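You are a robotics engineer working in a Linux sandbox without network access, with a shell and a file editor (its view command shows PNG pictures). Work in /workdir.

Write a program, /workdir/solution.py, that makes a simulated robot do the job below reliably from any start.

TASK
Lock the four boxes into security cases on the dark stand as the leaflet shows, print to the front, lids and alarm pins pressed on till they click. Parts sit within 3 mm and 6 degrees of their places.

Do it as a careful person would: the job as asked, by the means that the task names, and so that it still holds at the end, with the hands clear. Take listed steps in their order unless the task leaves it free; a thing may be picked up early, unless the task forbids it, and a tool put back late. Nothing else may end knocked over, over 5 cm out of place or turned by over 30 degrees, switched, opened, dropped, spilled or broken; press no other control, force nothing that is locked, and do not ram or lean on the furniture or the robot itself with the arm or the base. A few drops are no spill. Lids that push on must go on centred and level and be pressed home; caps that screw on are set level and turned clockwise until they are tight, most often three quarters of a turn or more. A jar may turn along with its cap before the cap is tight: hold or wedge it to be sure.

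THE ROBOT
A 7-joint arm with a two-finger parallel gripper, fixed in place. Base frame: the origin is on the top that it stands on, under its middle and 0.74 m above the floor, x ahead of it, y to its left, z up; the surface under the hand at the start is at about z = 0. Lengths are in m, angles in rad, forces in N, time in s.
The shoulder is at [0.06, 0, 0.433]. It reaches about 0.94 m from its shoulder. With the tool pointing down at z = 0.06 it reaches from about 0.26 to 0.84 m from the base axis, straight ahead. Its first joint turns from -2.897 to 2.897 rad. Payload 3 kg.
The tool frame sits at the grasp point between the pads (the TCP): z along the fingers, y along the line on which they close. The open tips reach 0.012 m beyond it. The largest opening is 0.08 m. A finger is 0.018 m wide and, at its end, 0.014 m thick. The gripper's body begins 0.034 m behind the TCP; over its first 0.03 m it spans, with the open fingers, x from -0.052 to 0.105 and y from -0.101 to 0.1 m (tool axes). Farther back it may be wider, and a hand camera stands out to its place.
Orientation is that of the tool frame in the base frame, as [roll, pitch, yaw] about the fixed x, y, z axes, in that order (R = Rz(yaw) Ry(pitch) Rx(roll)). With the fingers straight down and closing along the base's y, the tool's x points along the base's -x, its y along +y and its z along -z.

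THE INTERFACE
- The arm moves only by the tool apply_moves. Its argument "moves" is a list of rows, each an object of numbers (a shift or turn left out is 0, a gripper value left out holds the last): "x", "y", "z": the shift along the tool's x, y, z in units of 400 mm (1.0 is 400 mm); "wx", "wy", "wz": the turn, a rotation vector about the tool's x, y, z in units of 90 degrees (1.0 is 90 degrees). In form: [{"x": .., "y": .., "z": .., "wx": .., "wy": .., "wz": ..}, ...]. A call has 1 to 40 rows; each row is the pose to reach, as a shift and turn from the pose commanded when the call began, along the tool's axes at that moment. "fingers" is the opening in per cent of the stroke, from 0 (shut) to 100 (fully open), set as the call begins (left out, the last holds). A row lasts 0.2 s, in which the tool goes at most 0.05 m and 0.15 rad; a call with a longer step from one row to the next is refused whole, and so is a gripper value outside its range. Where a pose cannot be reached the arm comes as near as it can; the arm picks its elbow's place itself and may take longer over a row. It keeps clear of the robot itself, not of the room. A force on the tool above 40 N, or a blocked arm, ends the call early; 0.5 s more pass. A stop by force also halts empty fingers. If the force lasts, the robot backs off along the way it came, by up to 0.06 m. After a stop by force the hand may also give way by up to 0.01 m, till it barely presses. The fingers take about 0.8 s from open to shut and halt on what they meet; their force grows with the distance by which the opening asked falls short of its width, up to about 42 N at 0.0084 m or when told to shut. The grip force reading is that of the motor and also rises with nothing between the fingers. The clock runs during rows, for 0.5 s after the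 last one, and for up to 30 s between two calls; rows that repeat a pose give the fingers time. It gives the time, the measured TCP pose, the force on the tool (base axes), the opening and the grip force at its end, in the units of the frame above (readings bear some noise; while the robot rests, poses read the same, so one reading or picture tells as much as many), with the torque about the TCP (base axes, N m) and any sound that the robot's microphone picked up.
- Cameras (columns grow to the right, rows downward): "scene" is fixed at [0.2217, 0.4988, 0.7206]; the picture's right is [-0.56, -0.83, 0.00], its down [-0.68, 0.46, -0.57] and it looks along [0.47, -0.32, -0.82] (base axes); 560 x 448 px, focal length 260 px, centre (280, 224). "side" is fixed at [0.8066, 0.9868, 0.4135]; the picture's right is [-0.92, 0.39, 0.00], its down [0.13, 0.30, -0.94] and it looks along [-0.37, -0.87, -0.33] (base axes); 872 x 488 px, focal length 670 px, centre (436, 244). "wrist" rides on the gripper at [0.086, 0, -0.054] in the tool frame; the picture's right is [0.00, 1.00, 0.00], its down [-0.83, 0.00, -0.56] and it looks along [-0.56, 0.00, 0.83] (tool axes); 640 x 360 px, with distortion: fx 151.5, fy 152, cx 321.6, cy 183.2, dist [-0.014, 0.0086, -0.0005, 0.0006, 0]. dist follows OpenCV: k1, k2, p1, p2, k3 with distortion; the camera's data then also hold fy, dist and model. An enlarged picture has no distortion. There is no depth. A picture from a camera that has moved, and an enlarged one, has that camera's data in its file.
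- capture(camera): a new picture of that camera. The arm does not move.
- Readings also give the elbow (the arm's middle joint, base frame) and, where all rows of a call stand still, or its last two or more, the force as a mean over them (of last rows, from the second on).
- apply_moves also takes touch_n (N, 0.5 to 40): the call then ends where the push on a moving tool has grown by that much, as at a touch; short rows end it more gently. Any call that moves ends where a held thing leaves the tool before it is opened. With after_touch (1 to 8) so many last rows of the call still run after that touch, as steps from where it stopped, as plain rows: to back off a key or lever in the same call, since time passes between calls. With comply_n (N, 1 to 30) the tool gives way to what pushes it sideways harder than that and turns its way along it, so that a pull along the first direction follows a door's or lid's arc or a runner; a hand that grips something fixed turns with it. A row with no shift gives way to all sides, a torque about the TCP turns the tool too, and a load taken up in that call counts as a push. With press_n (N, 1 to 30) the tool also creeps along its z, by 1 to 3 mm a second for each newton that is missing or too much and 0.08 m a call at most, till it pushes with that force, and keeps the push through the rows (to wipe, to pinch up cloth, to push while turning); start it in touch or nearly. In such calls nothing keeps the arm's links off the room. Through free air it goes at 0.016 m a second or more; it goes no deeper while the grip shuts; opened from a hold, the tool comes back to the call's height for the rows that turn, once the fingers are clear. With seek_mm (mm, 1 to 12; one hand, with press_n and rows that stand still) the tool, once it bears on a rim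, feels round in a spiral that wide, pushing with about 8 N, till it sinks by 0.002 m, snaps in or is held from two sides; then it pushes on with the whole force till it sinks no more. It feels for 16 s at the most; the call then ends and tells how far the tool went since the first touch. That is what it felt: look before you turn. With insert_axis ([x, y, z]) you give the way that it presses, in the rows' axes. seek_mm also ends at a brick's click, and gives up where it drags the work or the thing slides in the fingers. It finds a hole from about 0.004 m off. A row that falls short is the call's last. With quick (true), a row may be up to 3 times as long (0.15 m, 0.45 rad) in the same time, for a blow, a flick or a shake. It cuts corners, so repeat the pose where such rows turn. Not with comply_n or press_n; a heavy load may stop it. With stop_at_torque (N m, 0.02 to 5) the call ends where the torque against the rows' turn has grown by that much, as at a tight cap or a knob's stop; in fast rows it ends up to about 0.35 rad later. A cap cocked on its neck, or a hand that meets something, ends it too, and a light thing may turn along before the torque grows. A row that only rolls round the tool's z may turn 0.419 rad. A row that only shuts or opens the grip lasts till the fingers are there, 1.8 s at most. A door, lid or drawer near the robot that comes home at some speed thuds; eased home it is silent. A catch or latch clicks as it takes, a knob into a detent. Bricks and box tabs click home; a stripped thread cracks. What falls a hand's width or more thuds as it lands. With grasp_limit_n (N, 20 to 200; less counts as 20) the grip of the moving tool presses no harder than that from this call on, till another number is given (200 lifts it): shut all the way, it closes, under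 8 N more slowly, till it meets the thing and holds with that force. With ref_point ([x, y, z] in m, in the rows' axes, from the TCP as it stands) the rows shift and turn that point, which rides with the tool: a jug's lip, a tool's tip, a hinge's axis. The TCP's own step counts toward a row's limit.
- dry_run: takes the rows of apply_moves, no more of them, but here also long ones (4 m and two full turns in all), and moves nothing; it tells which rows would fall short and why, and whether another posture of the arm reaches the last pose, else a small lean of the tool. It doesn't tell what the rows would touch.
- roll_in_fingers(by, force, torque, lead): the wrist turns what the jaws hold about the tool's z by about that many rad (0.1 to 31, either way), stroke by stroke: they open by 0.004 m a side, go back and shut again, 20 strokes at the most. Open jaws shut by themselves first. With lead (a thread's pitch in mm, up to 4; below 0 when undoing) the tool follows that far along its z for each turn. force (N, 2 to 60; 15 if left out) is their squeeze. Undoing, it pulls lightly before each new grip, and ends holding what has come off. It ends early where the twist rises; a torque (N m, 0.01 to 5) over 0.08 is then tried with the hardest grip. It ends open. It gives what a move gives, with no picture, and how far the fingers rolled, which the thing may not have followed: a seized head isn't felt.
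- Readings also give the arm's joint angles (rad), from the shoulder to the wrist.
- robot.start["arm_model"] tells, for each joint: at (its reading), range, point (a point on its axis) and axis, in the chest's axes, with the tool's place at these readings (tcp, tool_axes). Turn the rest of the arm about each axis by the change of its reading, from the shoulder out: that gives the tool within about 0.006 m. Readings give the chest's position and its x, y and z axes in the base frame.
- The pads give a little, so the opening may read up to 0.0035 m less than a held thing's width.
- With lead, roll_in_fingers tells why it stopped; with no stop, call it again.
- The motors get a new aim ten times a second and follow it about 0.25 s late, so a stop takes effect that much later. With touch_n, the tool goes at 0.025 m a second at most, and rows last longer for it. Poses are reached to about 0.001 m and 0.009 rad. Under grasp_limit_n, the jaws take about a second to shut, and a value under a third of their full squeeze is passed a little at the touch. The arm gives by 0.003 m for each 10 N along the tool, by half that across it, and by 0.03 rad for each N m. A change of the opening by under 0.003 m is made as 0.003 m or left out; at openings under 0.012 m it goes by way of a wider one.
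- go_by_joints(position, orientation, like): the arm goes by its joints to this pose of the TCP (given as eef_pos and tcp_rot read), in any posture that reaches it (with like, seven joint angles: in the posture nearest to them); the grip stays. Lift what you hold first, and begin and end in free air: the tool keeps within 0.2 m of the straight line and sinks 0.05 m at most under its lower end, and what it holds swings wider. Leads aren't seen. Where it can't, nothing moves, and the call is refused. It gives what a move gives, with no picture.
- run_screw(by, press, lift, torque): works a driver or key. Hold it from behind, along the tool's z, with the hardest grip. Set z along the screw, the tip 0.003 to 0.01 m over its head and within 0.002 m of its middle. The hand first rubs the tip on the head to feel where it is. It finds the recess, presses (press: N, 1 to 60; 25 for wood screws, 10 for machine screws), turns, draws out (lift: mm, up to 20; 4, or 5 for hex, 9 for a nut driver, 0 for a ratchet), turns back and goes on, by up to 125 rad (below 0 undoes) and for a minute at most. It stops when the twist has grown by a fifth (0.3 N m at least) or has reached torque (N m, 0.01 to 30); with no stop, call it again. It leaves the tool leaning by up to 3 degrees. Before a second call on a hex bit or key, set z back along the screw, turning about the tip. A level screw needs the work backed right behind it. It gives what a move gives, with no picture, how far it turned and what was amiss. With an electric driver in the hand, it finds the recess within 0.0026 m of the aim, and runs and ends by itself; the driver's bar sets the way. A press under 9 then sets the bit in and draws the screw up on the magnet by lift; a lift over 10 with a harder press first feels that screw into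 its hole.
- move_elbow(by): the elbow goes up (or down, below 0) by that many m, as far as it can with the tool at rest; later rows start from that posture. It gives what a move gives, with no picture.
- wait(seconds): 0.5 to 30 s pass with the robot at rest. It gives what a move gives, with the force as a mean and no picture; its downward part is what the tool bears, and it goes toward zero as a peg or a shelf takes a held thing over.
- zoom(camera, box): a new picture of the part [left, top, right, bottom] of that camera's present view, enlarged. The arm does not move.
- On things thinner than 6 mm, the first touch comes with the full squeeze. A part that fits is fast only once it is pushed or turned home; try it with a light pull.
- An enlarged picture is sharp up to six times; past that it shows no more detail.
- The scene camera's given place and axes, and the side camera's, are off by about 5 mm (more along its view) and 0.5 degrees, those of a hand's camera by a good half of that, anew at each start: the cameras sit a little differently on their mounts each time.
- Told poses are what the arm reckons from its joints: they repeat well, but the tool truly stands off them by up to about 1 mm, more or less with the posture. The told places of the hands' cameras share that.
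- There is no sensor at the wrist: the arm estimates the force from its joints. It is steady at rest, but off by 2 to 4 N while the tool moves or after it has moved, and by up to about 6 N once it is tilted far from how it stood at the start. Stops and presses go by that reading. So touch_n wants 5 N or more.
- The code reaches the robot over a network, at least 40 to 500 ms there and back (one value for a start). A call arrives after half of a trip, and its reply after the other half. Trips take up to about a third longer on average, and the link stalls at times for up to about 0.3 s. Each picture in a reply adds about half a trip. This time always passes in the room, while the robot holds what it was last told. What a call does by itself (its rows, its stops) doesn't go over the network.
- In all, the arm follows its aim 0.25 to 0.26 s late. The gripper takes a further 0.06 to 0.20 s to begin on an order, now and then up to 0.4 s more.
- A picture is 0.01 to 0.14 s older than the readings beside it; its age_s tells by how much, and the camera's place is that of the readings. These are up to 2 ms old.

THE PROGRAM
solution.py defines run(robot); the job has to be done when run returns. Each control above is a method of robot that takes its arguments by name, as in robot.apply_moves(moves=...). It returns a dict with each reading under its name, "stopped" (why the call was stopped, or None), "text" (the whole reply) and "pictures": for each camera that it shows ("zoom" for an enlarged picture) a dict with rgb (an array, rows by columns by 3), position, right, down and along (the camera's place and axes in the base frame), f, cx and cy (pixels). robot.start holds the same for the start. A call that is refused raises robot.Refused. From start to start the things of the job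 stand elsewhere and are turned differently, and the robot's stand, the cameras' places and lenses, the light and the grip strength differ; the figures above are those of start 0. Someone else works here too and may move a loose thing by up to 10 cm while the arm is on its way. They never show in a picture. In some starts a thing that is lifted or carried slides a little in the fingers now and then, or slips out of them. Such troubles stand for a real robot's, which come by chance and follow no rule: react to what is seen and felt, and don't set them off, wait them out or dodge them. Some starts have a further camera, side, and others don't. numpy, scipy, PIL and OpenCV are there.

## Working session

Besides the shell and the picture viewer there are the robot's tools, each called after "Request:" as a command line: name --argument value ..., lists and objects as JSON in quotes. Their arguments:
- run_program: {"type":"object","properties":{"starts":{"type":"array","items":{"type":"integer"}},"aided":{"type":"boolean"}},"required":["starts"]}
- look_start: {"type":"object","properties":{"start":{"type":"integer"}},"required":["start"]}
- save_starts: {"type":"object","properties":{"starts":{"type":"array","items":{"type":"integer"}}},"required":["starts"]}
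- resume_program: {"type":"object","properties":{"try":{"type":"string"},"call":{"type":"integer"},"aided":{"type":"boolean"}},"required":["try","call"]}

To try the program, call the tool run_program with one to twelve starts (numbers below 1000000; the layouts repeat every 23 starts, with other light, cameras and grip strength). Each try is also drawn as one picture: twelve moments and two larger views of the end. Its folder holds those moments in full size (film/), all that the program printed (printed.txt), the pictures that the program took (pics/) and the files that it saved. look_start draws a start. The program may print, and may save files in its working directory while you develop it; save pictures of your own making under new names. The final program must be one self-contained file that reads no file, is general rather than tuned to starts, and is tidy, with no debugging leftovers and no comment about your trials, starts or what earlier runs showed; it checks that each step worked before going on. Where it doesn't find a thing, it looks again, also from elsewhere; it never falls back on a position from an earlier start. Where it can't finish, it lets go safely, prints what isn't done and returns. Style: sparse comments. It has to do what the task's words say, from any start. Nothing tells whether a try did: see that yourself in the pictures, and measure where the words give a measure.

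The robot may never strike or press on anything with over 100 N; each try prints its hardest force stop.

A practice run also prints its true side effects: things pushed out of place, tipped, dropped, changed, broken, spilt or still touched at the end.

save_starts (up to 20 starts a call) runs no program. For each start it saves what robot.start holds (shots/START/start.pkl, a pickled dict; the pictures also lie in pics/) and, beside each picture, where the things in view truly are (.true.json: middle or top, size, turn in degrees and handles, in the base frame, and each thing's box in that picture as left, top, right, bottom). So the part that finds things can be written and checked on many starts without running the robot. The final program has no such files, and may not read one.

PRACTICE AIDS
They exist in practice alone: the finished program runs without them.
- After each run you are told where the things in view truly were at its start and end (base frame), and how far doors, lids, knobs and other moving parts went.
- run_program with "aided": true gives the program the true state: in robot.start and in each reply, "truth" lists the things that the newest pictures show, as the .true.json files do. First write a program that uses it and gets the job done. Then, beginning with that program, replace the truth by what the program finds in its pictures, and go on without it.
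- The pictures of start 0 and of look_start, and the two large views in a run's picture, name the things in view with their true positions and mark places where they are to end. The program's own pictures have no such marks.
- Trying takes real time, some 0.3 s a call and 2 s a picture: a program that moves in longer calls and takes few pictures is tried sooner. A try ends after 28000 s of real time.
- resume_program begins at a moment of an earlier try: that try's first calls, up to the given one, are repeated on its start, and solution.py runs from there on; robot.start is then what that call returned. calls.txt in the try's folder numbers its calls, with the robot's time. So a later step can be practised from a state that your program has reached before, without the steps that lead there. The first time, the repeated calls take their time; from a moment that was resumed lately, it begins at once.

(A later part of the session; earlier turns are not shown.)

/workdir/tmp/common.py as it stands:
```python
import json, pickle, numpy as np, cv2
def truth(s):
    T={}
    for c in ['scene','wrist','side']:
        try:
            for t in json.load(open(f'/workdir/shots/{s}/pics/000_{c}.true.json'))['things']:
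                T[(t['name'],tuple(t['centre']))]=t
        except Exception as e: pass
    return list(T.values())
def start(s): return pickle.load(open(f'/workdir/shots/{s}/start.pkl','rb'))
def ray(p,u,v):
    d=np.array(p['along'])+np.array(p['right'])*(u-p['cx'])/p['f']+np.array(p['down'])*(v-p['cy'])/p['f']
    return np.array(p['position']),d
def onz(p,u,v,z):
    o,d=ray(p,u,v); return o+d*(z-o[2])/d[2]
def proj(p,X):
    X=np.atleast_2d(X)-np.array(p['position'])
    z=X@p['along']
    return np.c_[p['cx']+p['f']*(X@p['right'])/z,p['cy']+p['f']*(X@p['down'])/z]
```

Request:
run_program --starts '[22]' --aided true

```text
start 22: the program ran to its end; ended at 98 s after 63 calls; force stops 0; side effects: none; picture: runs/004_start22/film.png
truly, at the start (base frame, m): security case stand middle [0.37, -0.218, 0.013], turned 175.0 degrees; tall security case middle [0.719, -0.29, 0.055], turned 180.0 degrees; face serum box middle [0.151, -0.324, 0.049], turned -176.0 degrees; tall security case middle [0.594, -0.29, 0.055], turned 180.0 degrees; face serum box middle [0.051, -0.33, 0.049], turned -176.0 degrees; wide security case middle [0.719, -0.21, 0.039], turned 180.0 degrees; whitening strips box middle [0.146, -0.244, 0.033], turned -176.0 degrees; wide security case middle [0.594, -0.21, 0.039], turned 180.0 degrees; whitening strips box middle [0.046, -0.25, 0.033], turned -176.0 degrees; short case lid middle [0.429, -0.445, 0.016], turned -180.0 degrees; alarm pin middle [0.017, -0.187, 0.03], turned -176.0 degrees; short case lid middle [0.304, -0.445, 0.016], turned -180.0 degrees; alarm pin middle [0.067, -0.184, 0.03], turned -176.0 degrees; long case lid middle [0.429, -0.365, 0.016], turned -180.0 degrees; alarm pin middle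 [0.117, -0.181, 0.03], turned -176.0 degrees; long case lid middle [0.304, -0.365, 0.016], turned -180.0 degrees
truly, at the end (base frame, m): security case stand middle [0.37, -0.218, 0.013], turned 175.0 degrees; tall security case middle [0.719, -0.29, 0.055], turned 180.0 degrees; face serum box middle [0.151, -0.324, 0.049], turned -176.0 degrees; tall security case middle [0.594, -0.29, 0.055], turned 180.0 degrees; face serum box middle [0.051, -0.33, 0.049], turned -176.0 degrees; wide security case middle [0.719, -0.21, 0.039], turned 180.0 degrees; whitening strips box middle [0.146, -0.244, 0.033], turned -176.0 degrees; wide security case middle [0.594, -0.21, 0.039], turned 180.0 degrees; whitening strips box middle [0.046, -0.25, 0.033], turned -176.0 degrees; short case lid middle [0.429, -0.445, 0.016], turned -180.0 degrees; alarm pin middle [0.017, -0.187, 0.03], turned -176.0 degrees; short case lid middle [0.304, -0.445, 0.016], turned -180.0 degrees; alarm pin middle [0.067, -0.184, 0.03], turned -176.0 degrees; long case lid middle [0.429, -0.365, 0.016], turned -180.0 degrees; alarm pin middle [0.117, -0.181, 0.03], turned -176.0 degrees; long case lid middle [0.304, -0.365, 0.016], turned -180.0 degrees
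   0.0016] None [] [-0.002, 0.71, -0.494, 1.951, 0.571, 0.623, -0.869] 49.8
zoom tall security 0.99
move 1.8 err [-0.1  0.1 -0.1] [ 0.0016  0.005  -0.0006] None [] [-0.15, 0.665, -0.34, 1.965, 0.38, 0.572, -1.646] 52.2
zoom tall security 1.41
move 2.42 err [0.4 0.5 0.2] [-0.0016 -0.      0.0036] None [] [0.148, 0.78, -0.654, 1.93, 0.745, 0.688, -0.066] 56.1
zoom tall security 0.95
move 1.71 err [-0.2 -1.   0.1] [-0.0066 -0.002  -0.0046] None [] [0.089, 0.559, -0.614, 1.979, 0.476, 0.75, -0.817] 58.5
move 1.35 err [ 0.5  0.1 -0.4] [ 0.0056 -0.     -0.0006] None [] [0.234, 0.546, -0.597, 2.108, 0.508, 0.63, -0.716] 59.9
move 1.0 err [-0.6  0.6 -0.1] [-0.0036  0.004  -0.0006] None [] [0.166, 0.639, -0.515, 2.082, 0.579, 0.569, -0.764] 61.1
zoom wide security 0.89
move 1.71 err [0.5 0.3 0.6] [-0.0004  0.002  -0.0006] None [] [0.007, 0.592, -0.358, 2.096, 0.398, 0.518, -1.545] 63.5
zoom wide security 1.18
move 2.21 err [ 0.3 -0.7 -0.6] [-0.0036 -0.004   0.0026] None [] [0.318, 0.709, -0.667, 2.065, 0.763, 0.623, 0.024] 67.3
zoom wide security 0.89
move 1.24 err [-0.6  0.6  0.4] [ 0.0004 -0.003  -0.0036] None [] [0.237, 0.543, -0.6, 2.11, 0.52, 0.632, -0.728] 69.7
move 2.37 err [-0.8  1.4  1.8] [0.0016 0.005  0.0072] None [] [-0.295, -0.246, -1.161, 2.899, -0.611, 0.41, -0.937] 73.0
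move 1.49 err [ 0.8 -0.1 -0.2] [-0.0006  0.004  -0.0038] None [] [-0.602, 0.25, -0.478, 2.822, 0.843, 0.148, -1.981] 75.0
zoom serum 1.1
move 1.71 err [-0.3  0.5  0.2] [ 0.0036 -0.003   0.0012] None [] [-0.843, 0.213, -0.29, 2.848, 0.653, 0.108, -2.745] 77.4
zoom serum 0.87
move 2.55 err [-0.3 -0.5 -0.2] [-0.0056 -0.      0.0044] None [] [-0.447, 0.281, -0.614, 2.801, 0.986, 0.199, -1.185] 81.1
zoom serum 1.08
move 1.81 err [0.5 0.2 0.4] [-0.0004  0.     -0.0068] None [] [-0.257, -0.243, -1.199, 2.894, -0.609, 0.403, -0.953] 83.8
move 3.17 err [-0.1 -0.2 -0.7] [0.0066 0.007  0.0042] None [] [-2.314, -0.431, 1.513, 3.033, 1.279, 0.44, -2.124] 88.2
move 1.52 err [0.4 0.4 0. ] [-0.0036 -0.005  -0.0068] None [] [-2.819, -0.534, 2.068, 2.913, 1.662, 0.473, -2.435] 89.4
zoom whitening 0.93
move 1.67 err [ 0.2 -0.1 -0.1] [-0.0056 -0.002   0.0012] None [] [-2.628, -0.773, 1.962, 2.92, 1.721, 0.714, -3.276] 91.8
zoom whitening 0.86
move 2.86 err [-0.1  0.2 -0.1] [ 0.0004 -0.002   0.0074] None [] [-2.674, -0.702, 1.984, 2.92, 1.716, 0.639, -1.494] 95.5
zoom whitening 1.23
move 1.55 err [-0.3  0.3  0.3] [ 0.0016  0.004  -0.0048] None [] [-2.328, -0.635, 1.578, 3.018, 1.407, 0.642, -2.192] 97.9
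```

```bash
cd /workdir && ls runs && cat runs/*start22/printed.txt | cut -c1-220; ls runs/*start22/pics | wc -l
```

```text
003_start0
004_start22
move 1.22 err [-0.3 -0.2  0.4] [-0.0036  0.     -0.0037] None [] [0.012, -0.272, -0.679, 2.773, -0.297, 0.606, -0.318] 1.6
time_s: 1.6
eef_pos: [0.3697, -0.2182, 0.2764]
tcp_rot: [3.138, 0.0, 3.058]
wrist_force: [-1.2, 0.6, -1.1]
ft_torque: [0.25, -0.16, 0.22]
grip_width: 0.0801
gripper_force: 0.1
joint angles: [0.012, -0.272, -0.679, 2.773, -0.297, 0.606, -0.318]
elbow: [0.0368, -0.0521, 0.755]
joints allow a turn about the tool's z of: [2.618, -3.84]
chest position: [0.0001, -0.0001, 0.4332]
chest axes: [[1.0, 0.0, 0.0], [0.0, 1.0, 0.0], [0.0, 0.0, 1.0]]
move 1.07 err [ 0.2  0.2 -0.6] [ 0.0026 -0.002   0.0003] None [] [0.099, 0.162, -0.621, 2.77, 0.38, 0.255, -0.798] 3.0
zoom stand 1.18
move 2.16 err [0.3 0.4 0.1] [0.0026 0.003  0.0001] None [] [-0.164, 0.134, -0.396, 2.78, 0.206, 0.241, -1.97] 6.2
zoom stand 1.5
move 3.71 err [-0.3 -0.3 -0.2] [0.0004 0.004  0.0043] None [] [0.34, 0.204, -0.826, 2.752, 0.555, 0.293, 0.379] 11.2
zoom stand 0.97
move 2.24 err [-0.3 -0.3 -0.2] [ 0.0004  0.004  -0.0037] None [] [-0.175, 0.518, -0.157, 2.536, 0.675, 0.122, -0.899] 14.4
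zoom pocket 0.75
move 1.33 err [0.3 0.1 0.2] [0.0036 0.003  0.0011] None [] [-0.405, 0.499, -0.026, 2.58, 0.159, 0.059, -1.798] 17.4
zoom pocket 1.01
move 2.23 err [-0.2  0.1  0.1] [-0.0036  0.002   0.0003] None [] [0.073, 0.564, -0.349, 2.489, 1.035, 0.218, 0.138] 22.3
zoom pocket 1.13
move 0.89 err [-0.1  0.   0.1] [ 0.     0.    -0.002] None [] [0.073, 0.564, -0.349, 2.491, 1.035, 0.218, 0.136] 23.5
zoom fing 0.84
move 0.96 err [ 0.   0.  -0.1] [0. 0. 0.] None [] [0.073, 0.564, -0.349, 2.489, 1.035, 0.218, 0.136] 26.7
zoom fing 1.04
move 1.02 err [0. 0. 0.] [0. 0. 0.] None [] [0.073, 0.564, -0.349, 2.489, 1.035, 0.218, 0.136] 29.9
zoom fing 0.82
move 1.67 err [ 0.3 -0.7  0. ] [0.0036 0.     0.0013] None [] [0.162, -0.082, -0.81, 2.793, -0.157, 0.408, -0.414] 34.6
move 1.62 err [-0.6  0.9 -1.1] [-0.0086  0.005  -0.0016] None [] [-0.288, 0.412, -0.567, 2.529, 0.7, 0.346, -1.489] 36.4
move 1.0 err [ 0.7 -0.3  0.6] [ 0.0016  0.002  -0.0006] None [] [-0.501, 0.607, -0.311, 2.426, 0.929, 0.216, -1.676] 37.6
zoom long case lid 0.83
move 1.15 err [0.3 0.  0.3] [ 0.0036 -0.     -0.0006] None [] [-0.688, 0.576, -0.162, 2.461, 0.689, 0.14, -2.409] 40.0
zoom long case lid 1.04
move 2.29 err [ 0.   0.2 -0.2] [-0.0036 -0.005   0.0056] None [] [-0.33, 0.658, -0.459, 2.398, 1.136, 0.307, -0.915] 43.7
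zoom long case lid 0.88
move 1.67 err [-0.1  0.1 -0.1] [-0.0036  0.001  -0.0046] None [] [-0.307, 0.405, -0.55, 2.532, 0.684, 0.333, -1.482] 46.1
move 2.55 err [ 1.  -0.8 -0.9] [0.0056 0.005  0.0016] None [] [0.094, 0.564, -0.616, 1.976, 0.463, 0.747, -0.796] 48.5
move 0.92 err [-0.6  0.2 -0.2] [-0.0056 -0.002   0.0016] None [] [-0.002, 0.71, -0.494, 1.951, 0.571, 0.623, -0.869] 49.8
zoom tall security 0.99
move 1.8 err [-0.1  0.1 -0.1] [ 0.0016  0.005  -0.0006] None [] [-0.15, 0.665, -0.34, 1.965, 0.38, 0.572, -1.646] 52.2
zoom tall security 1.41
move 2.42 err [0.4 0.5 0.2] [-0.0016 -0.      0.0036] None [] [0.148, 0.78, -0.654, 1.93, 0.745, 0.688, -0.066] 56.1
zoom tall security 0.95
move 1.71 err [-0.2 -1.   0.1] [-0.0066 -0.002  -0.0046] None [] [0.089, 0.559, -0.614, 1.979, 0.476, 0.75, -0.817] 58.5
move 1.35 err [ 0.5  0.1 -0.4] [ 0.0056 -0.     -0.0006] None [] [0.234, 0.546, -0.597, 2.108, 0.508, 0.63, -0.716] 59.9
move 1.0 err [-0.6  0.6 -0.1] [-0.0036  0.004  -0.0006] None [] [0.166, 0.639, -0.515, 2.082, 0.579, 0.569, -0.764] 61.1
zoom wide security 0.89
move 1.71 err [0.5 0.3 0.6] [-0.0004  0.002  -0.0006] None [] [0.007, 0.592, -0.358, 2.096, 0.398, 0.518, -1.545] 63.5
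zoom wide security 1.18
move 2.21 err [ 0.3 -0.7 -0.6] [-0.0036 -0.004   0.0026] None [] [0.318, 0.709, -0.667, 2.065, 0.763, 0.623, 0.024] 67.3
zoom wide security 0.89
move 1.24 err [-0.6  0.6  0.4] [ 0.0004 -0.003  -0.0036] None [] [0.237, 0.543, -0.6, 2.11, 0.52, 0.632, -0.728] 69.7
move 2.37 err [-0.8  1.4  1.8] [0.0016 0.005  0.0072] None [] [-0.295, -0.246, -1.161, 2.899, -0.611, 0.41, -0.937] 73.0
move 1.49 err [ 0.8 -0.1 -0.2] [-0.0006  0.004  -0.0038] None [] [-0.602, 0.25, -0.478, 2.822, 0.843, 0.148, -1.981] 75.0
zoom serum 1.1
move 1.71 err [-0.3  0.5  0.2] [ 0.0036 -0.003   0.0012] None [] [-0.843, 0.213, -0.29, 2.848, 0.653, 0.108, -2.745] 77.4
zoom serum 0.87
move 2.55 err [-0.3 -0.5 -0.2] [-0.0056 -0.      0.0044] None [] [-0.447, 0.281, -0.614, 2.801, 0.986, 0.199, -1.185] 81.1
zoom serum 1.08
move 1.81 err [0.5 0.2 0.4] [-0.0004  0.     -0.0068] None [] [-0.257, -0.243, -1.199, 2.894, -0.609, 0.403, -0.953] 83.8
move 3.17 err [-0.1 -0.2 -0.7] [0.0066 0.007  0.0042] None [] [-2.314, -0.431, 1.513, 3.033, 1.279, 0.44, -2.124] 88.2
move 1.52 err [0.4 0.4 0. ] [-0.0036 -0.005  -0.0068] None [] [-2.819, -0.534, 2.068, 2.913, 1.662, 0.473, -2.435] 89.4
zoom whitening 0.93
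move 1.67 err [ 0.2 -0.1 -0.1] [-0.0056 -0.002   0.0012] None [] [-2.628, -0.773, 1.962, 2.92, 1.721, 0.714, -3.276] 91.8
zoom whitening 0.86
move 2.86 err [-0.1  0.2 -0.1] [ 0.0004 -0.002   0.0074] None [] [-2.674, -0.702, 1.984, 2.92, 1.716, 0.639, -1.494] 95.5
zoom whitening 1.23
move 1.55 err [-0.3  0.3  0.3] [ 0.0016  0.004  -0.0048] None [] [-2.328, -0.635, 1.578, 3.018, 1.407, 0.642, -2.192] 97.9
54
```

```bash
cd /workdir && python3 - <<'E'
import pickle,cv2,numpy as np
L=pickle.load(open('runs/004_start22/log.pkl','rb'))
ims=[cv2.resize(l['pic']['rgb'],(640,360)) for l in L]
print([(l['name'],l['pic']['rgb'].shape,l['pic']['f']) for l in L][:10])
for k in range(2):
    cv2.imwrite(f'tmp/{"ab"[k]}.png',np.vstack([np.hstack(ims[k*12+i:k*12+i+3]) for i in (0,3,6,9)])[...,::-1])
E
```

```text
[('stand', (358, 640, 3), 301.2), ('stand', (358, 640, 3), 301.0), ('stand', (358, 640, 3), 301.2), ('pocket', (358, 640, 3), 451.3), ('pocket', (358, 640, 3), 450.9), ('pocket', (358, 640, 3), 451.3), ('fing', (358, 640, 3), 450.9), ('fing', (358, 640, 3), 450.9), ('fing', (358, 640, 3), 450.9), ('long case lid', (358, 640, 3), 451.3)]
```

View /workdir/tmp/a.png

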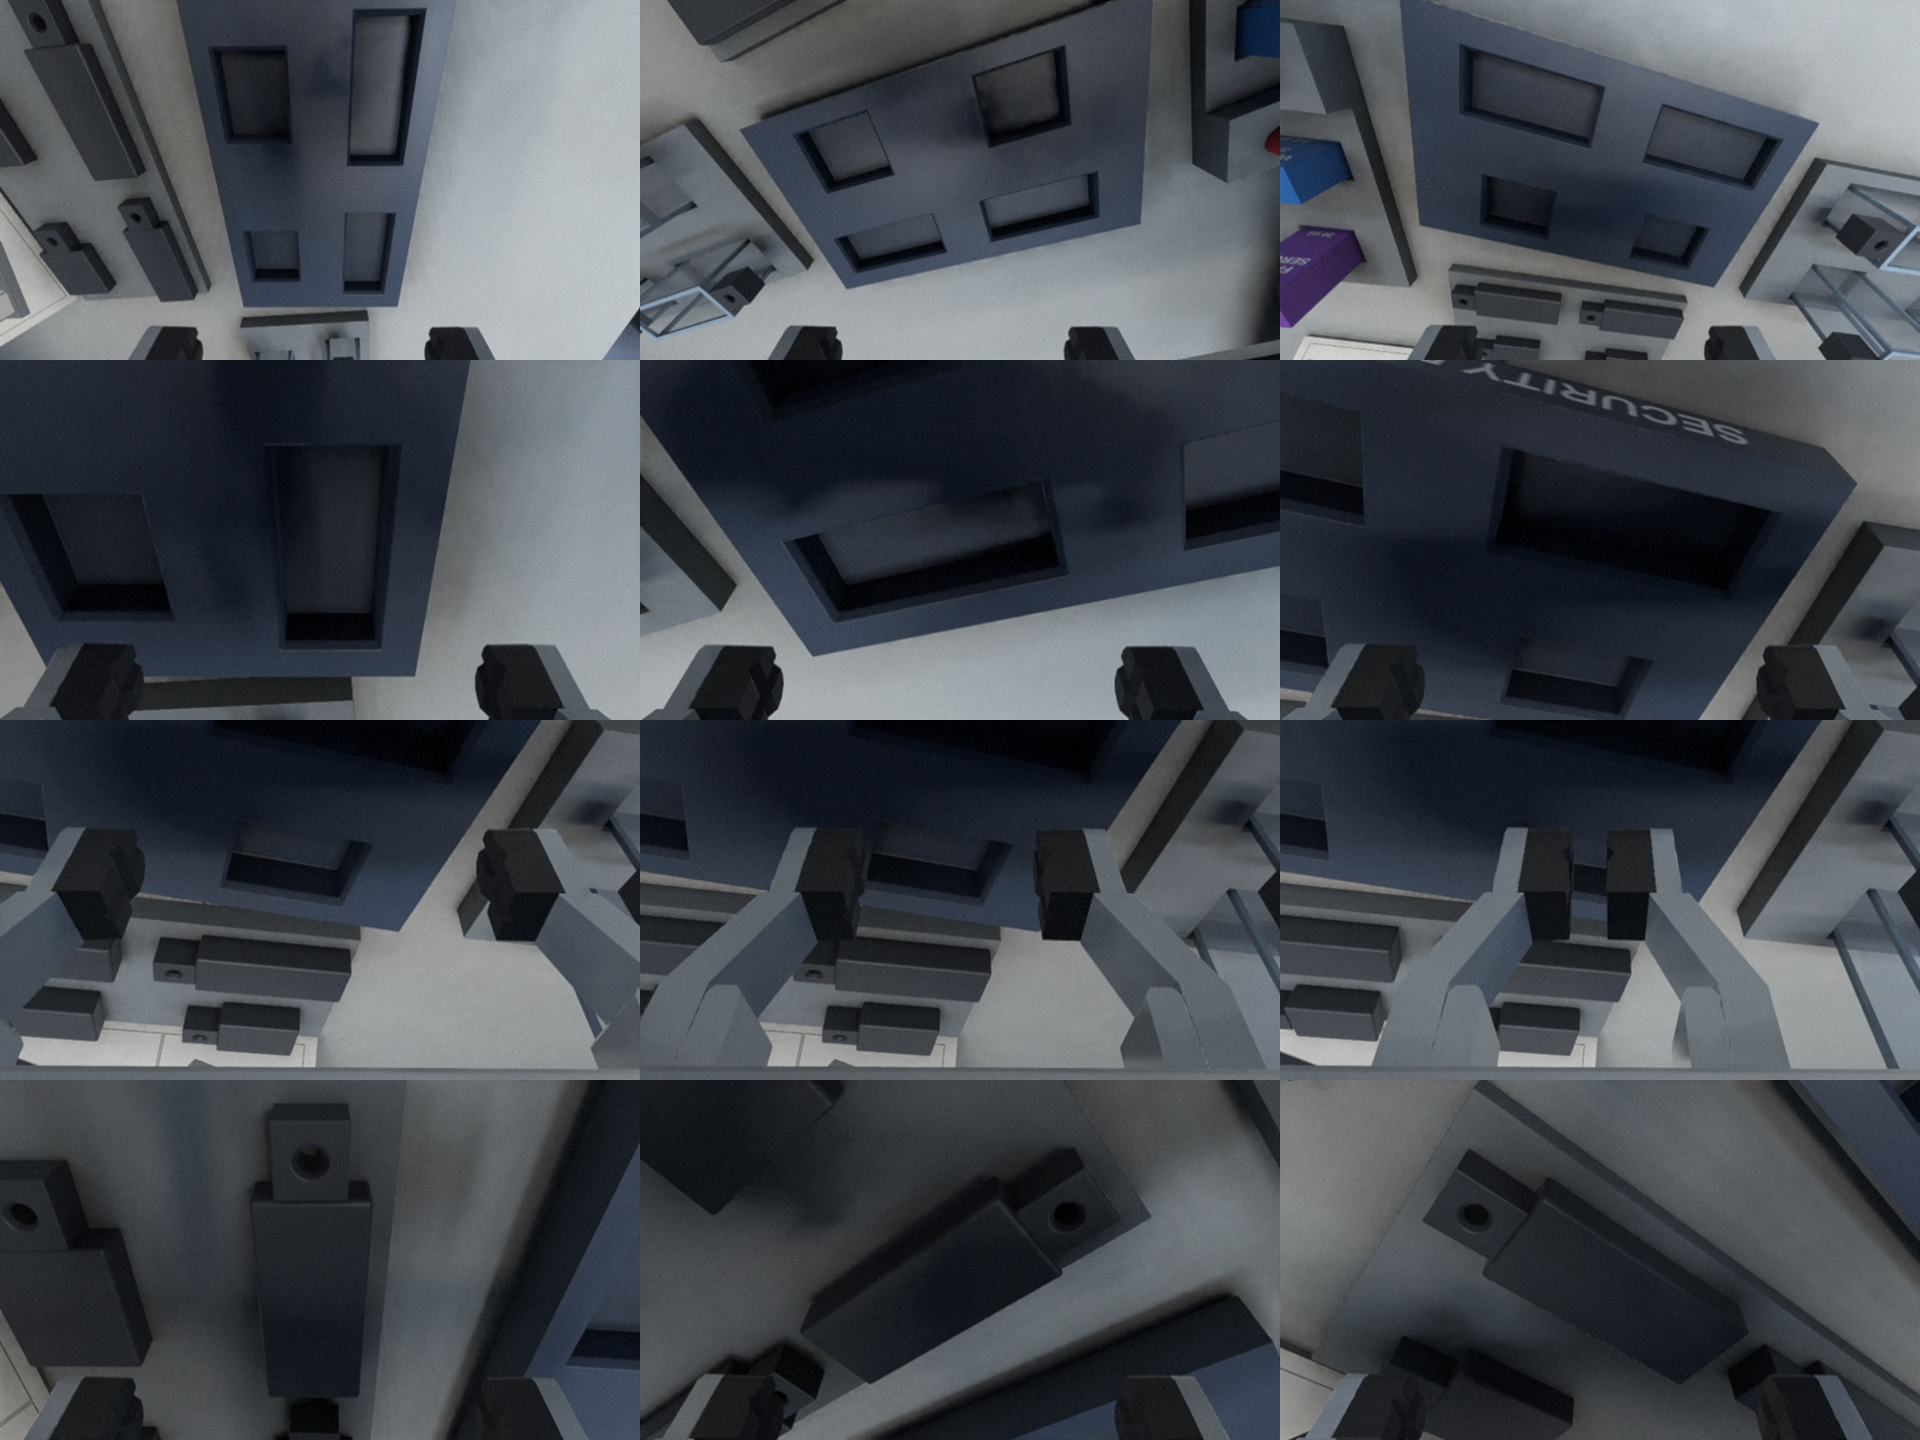

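View /workdir/tmp/b.png

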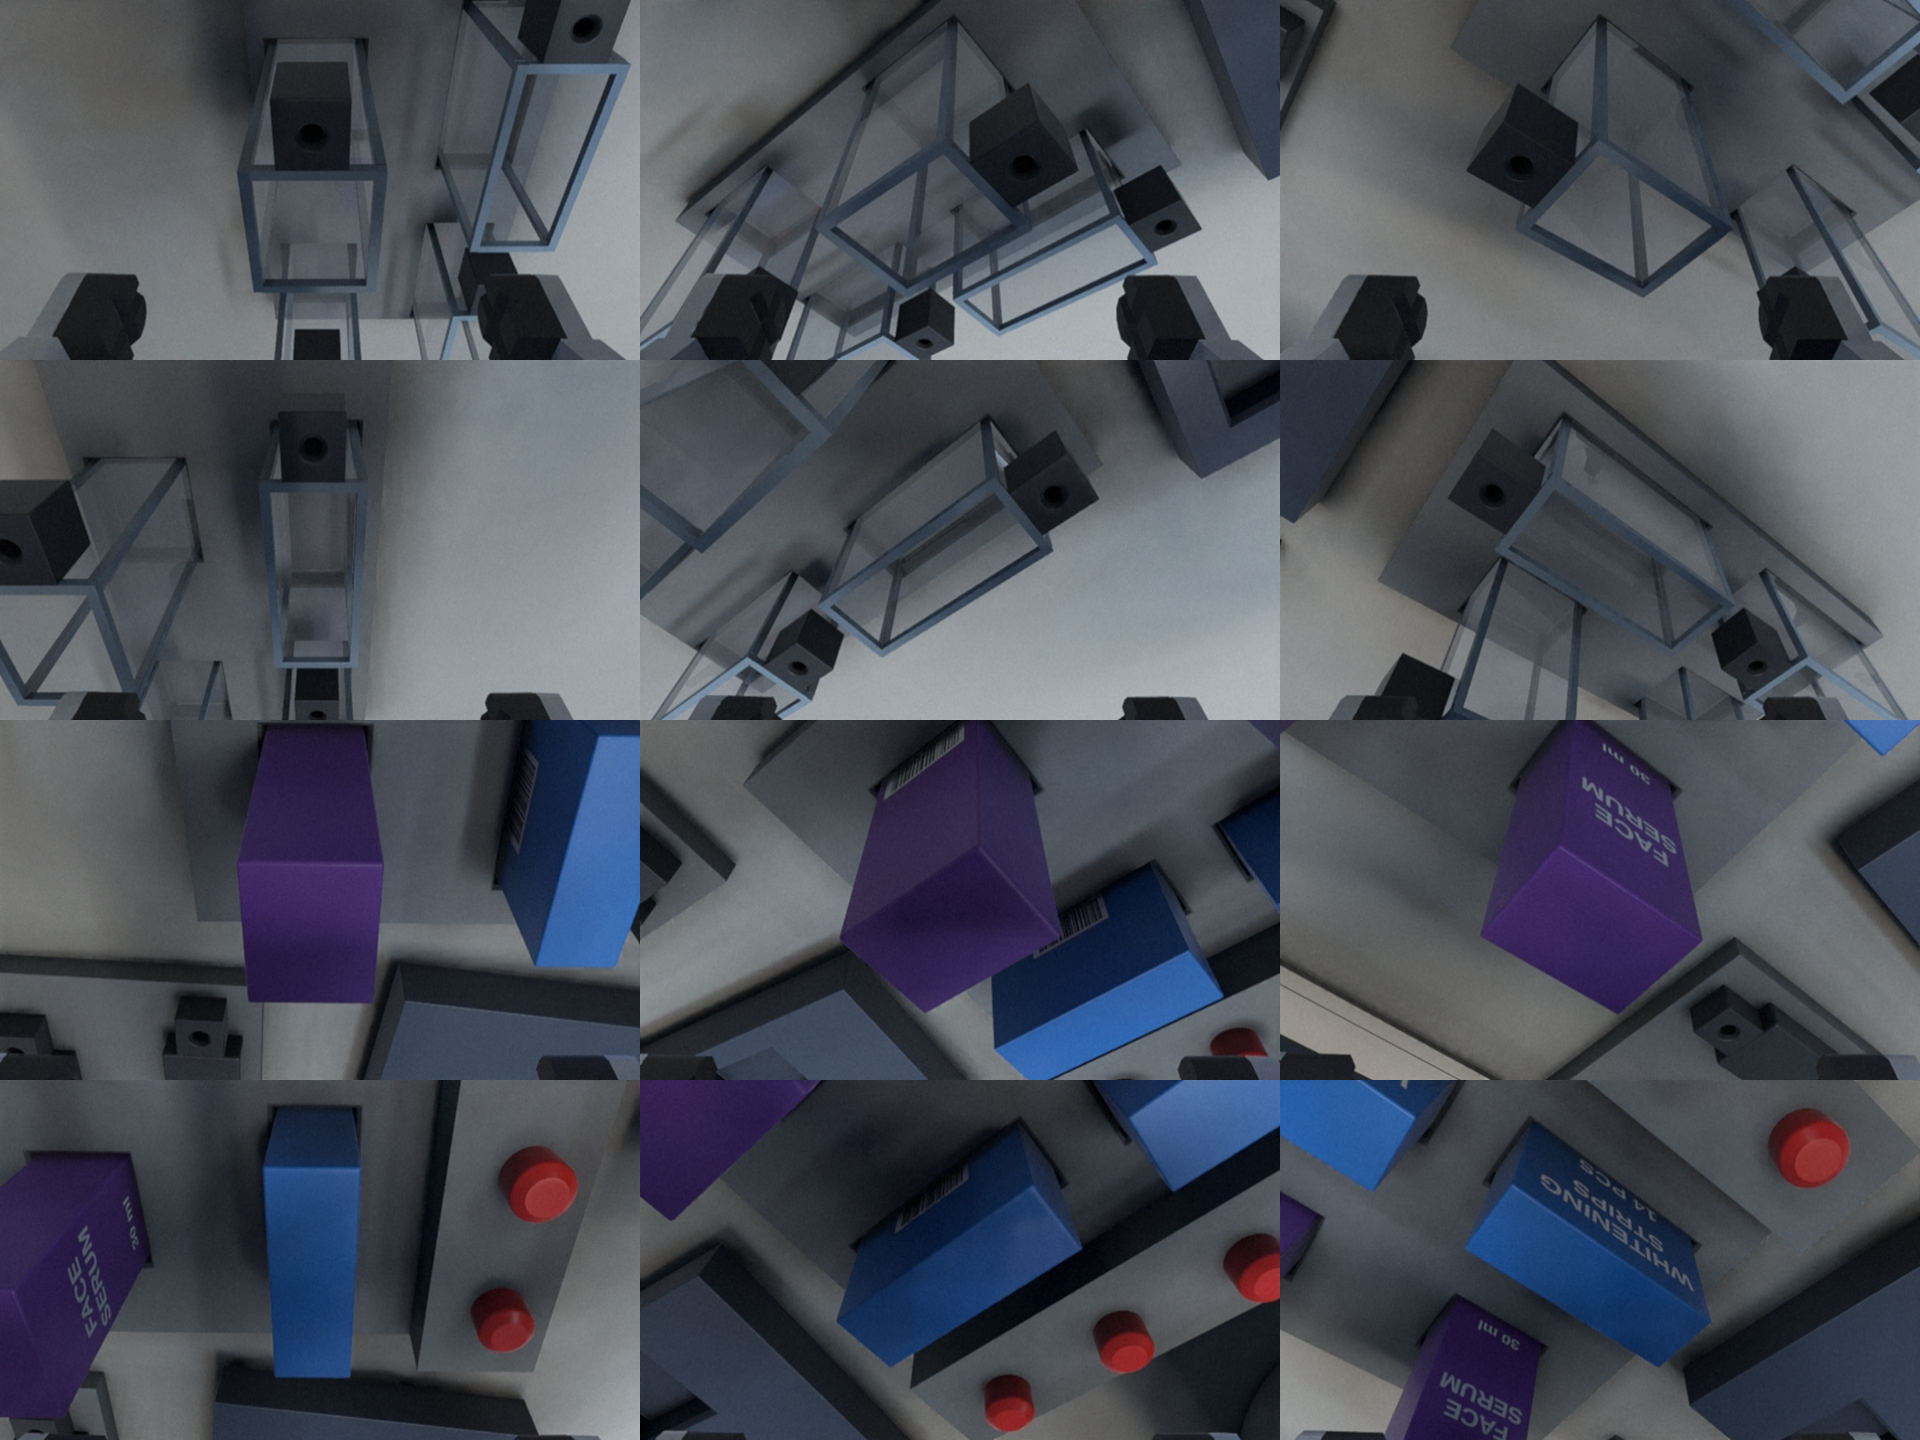

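```bash
cd /workdir && cat > tmp/rect.py <<'E'
import sys; sys.path.insert(0,'tmp')
from common import *
def Rz(a): c,s=np.cos(a),np.sin(a); return np.array([[c,-s,0],[s,c,0],[0,0,1]])
def load(path):
    p=json.load(open(path+'.json')); p={k:np.array(v) if isinstance(v,list) else v for k,v in p.items()}
    p['rgb']=cv2.imread(path+'.png')[...,::-1]; return p
def rect(p,c,yaw,z,hx,hy,res=.0003):
    xs=np.arange(-hx,hx,res); ys=np.arange(hy,-hy,-res)
    X,Y=np.meshgrid(xs,ys)
    P=np.c_[X.ravel(),Y.ravel(),0*X.ravel()]@Rz(yaw).T+[c[0],c[1],z]
    uv=(proj(p,P)-.5).astype(np.float32).reshape(*X.shape,2)
    im=cv2.remap(p['rgb'],uv[...,0],uv[...,1],cv2.INTER_CUBIC)
    im=(255*(im/255.)**.6).astype(np.uint8)
    for x in np.arange(-.2,.2,.01):
        u=int((x+hx)/res); cv2.line(im,(u,0),(u,12 if round(x*100)%5 else 25),(255,255,0),1)
        v=int((hy-x)/res); cv2.line(im,(0,v),(12 if round(x*100)%5 else 25,v),(255,255,0),1)
    return im
if __name__=='__main__':
    d='runs/003_start0/pics/'
    a=rect(load(d+'009_zoom'),(.472,.194),np.radians(-148),.026,.15,.105)
    b=rect(load(d+'007_zoom'),(.712,.358),np.radians(-135),.016,.15,.105)
    c=rect(load(d+'008_zoom'),(.619,.0645),np.radians(-138),.012,.15,.105)
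    e=rect(load(d+'010_zoom'),(.339-.021,-.064+.021),np.radians(-135),.016,.15,.105)
    cv2.imwrite('tmp/a.png',np.vstack([np.hstack([a,b]),np.hstack([c,e])])[...,::-1])
E
python3 tmp/rect.py
```

```text
(no output)
```

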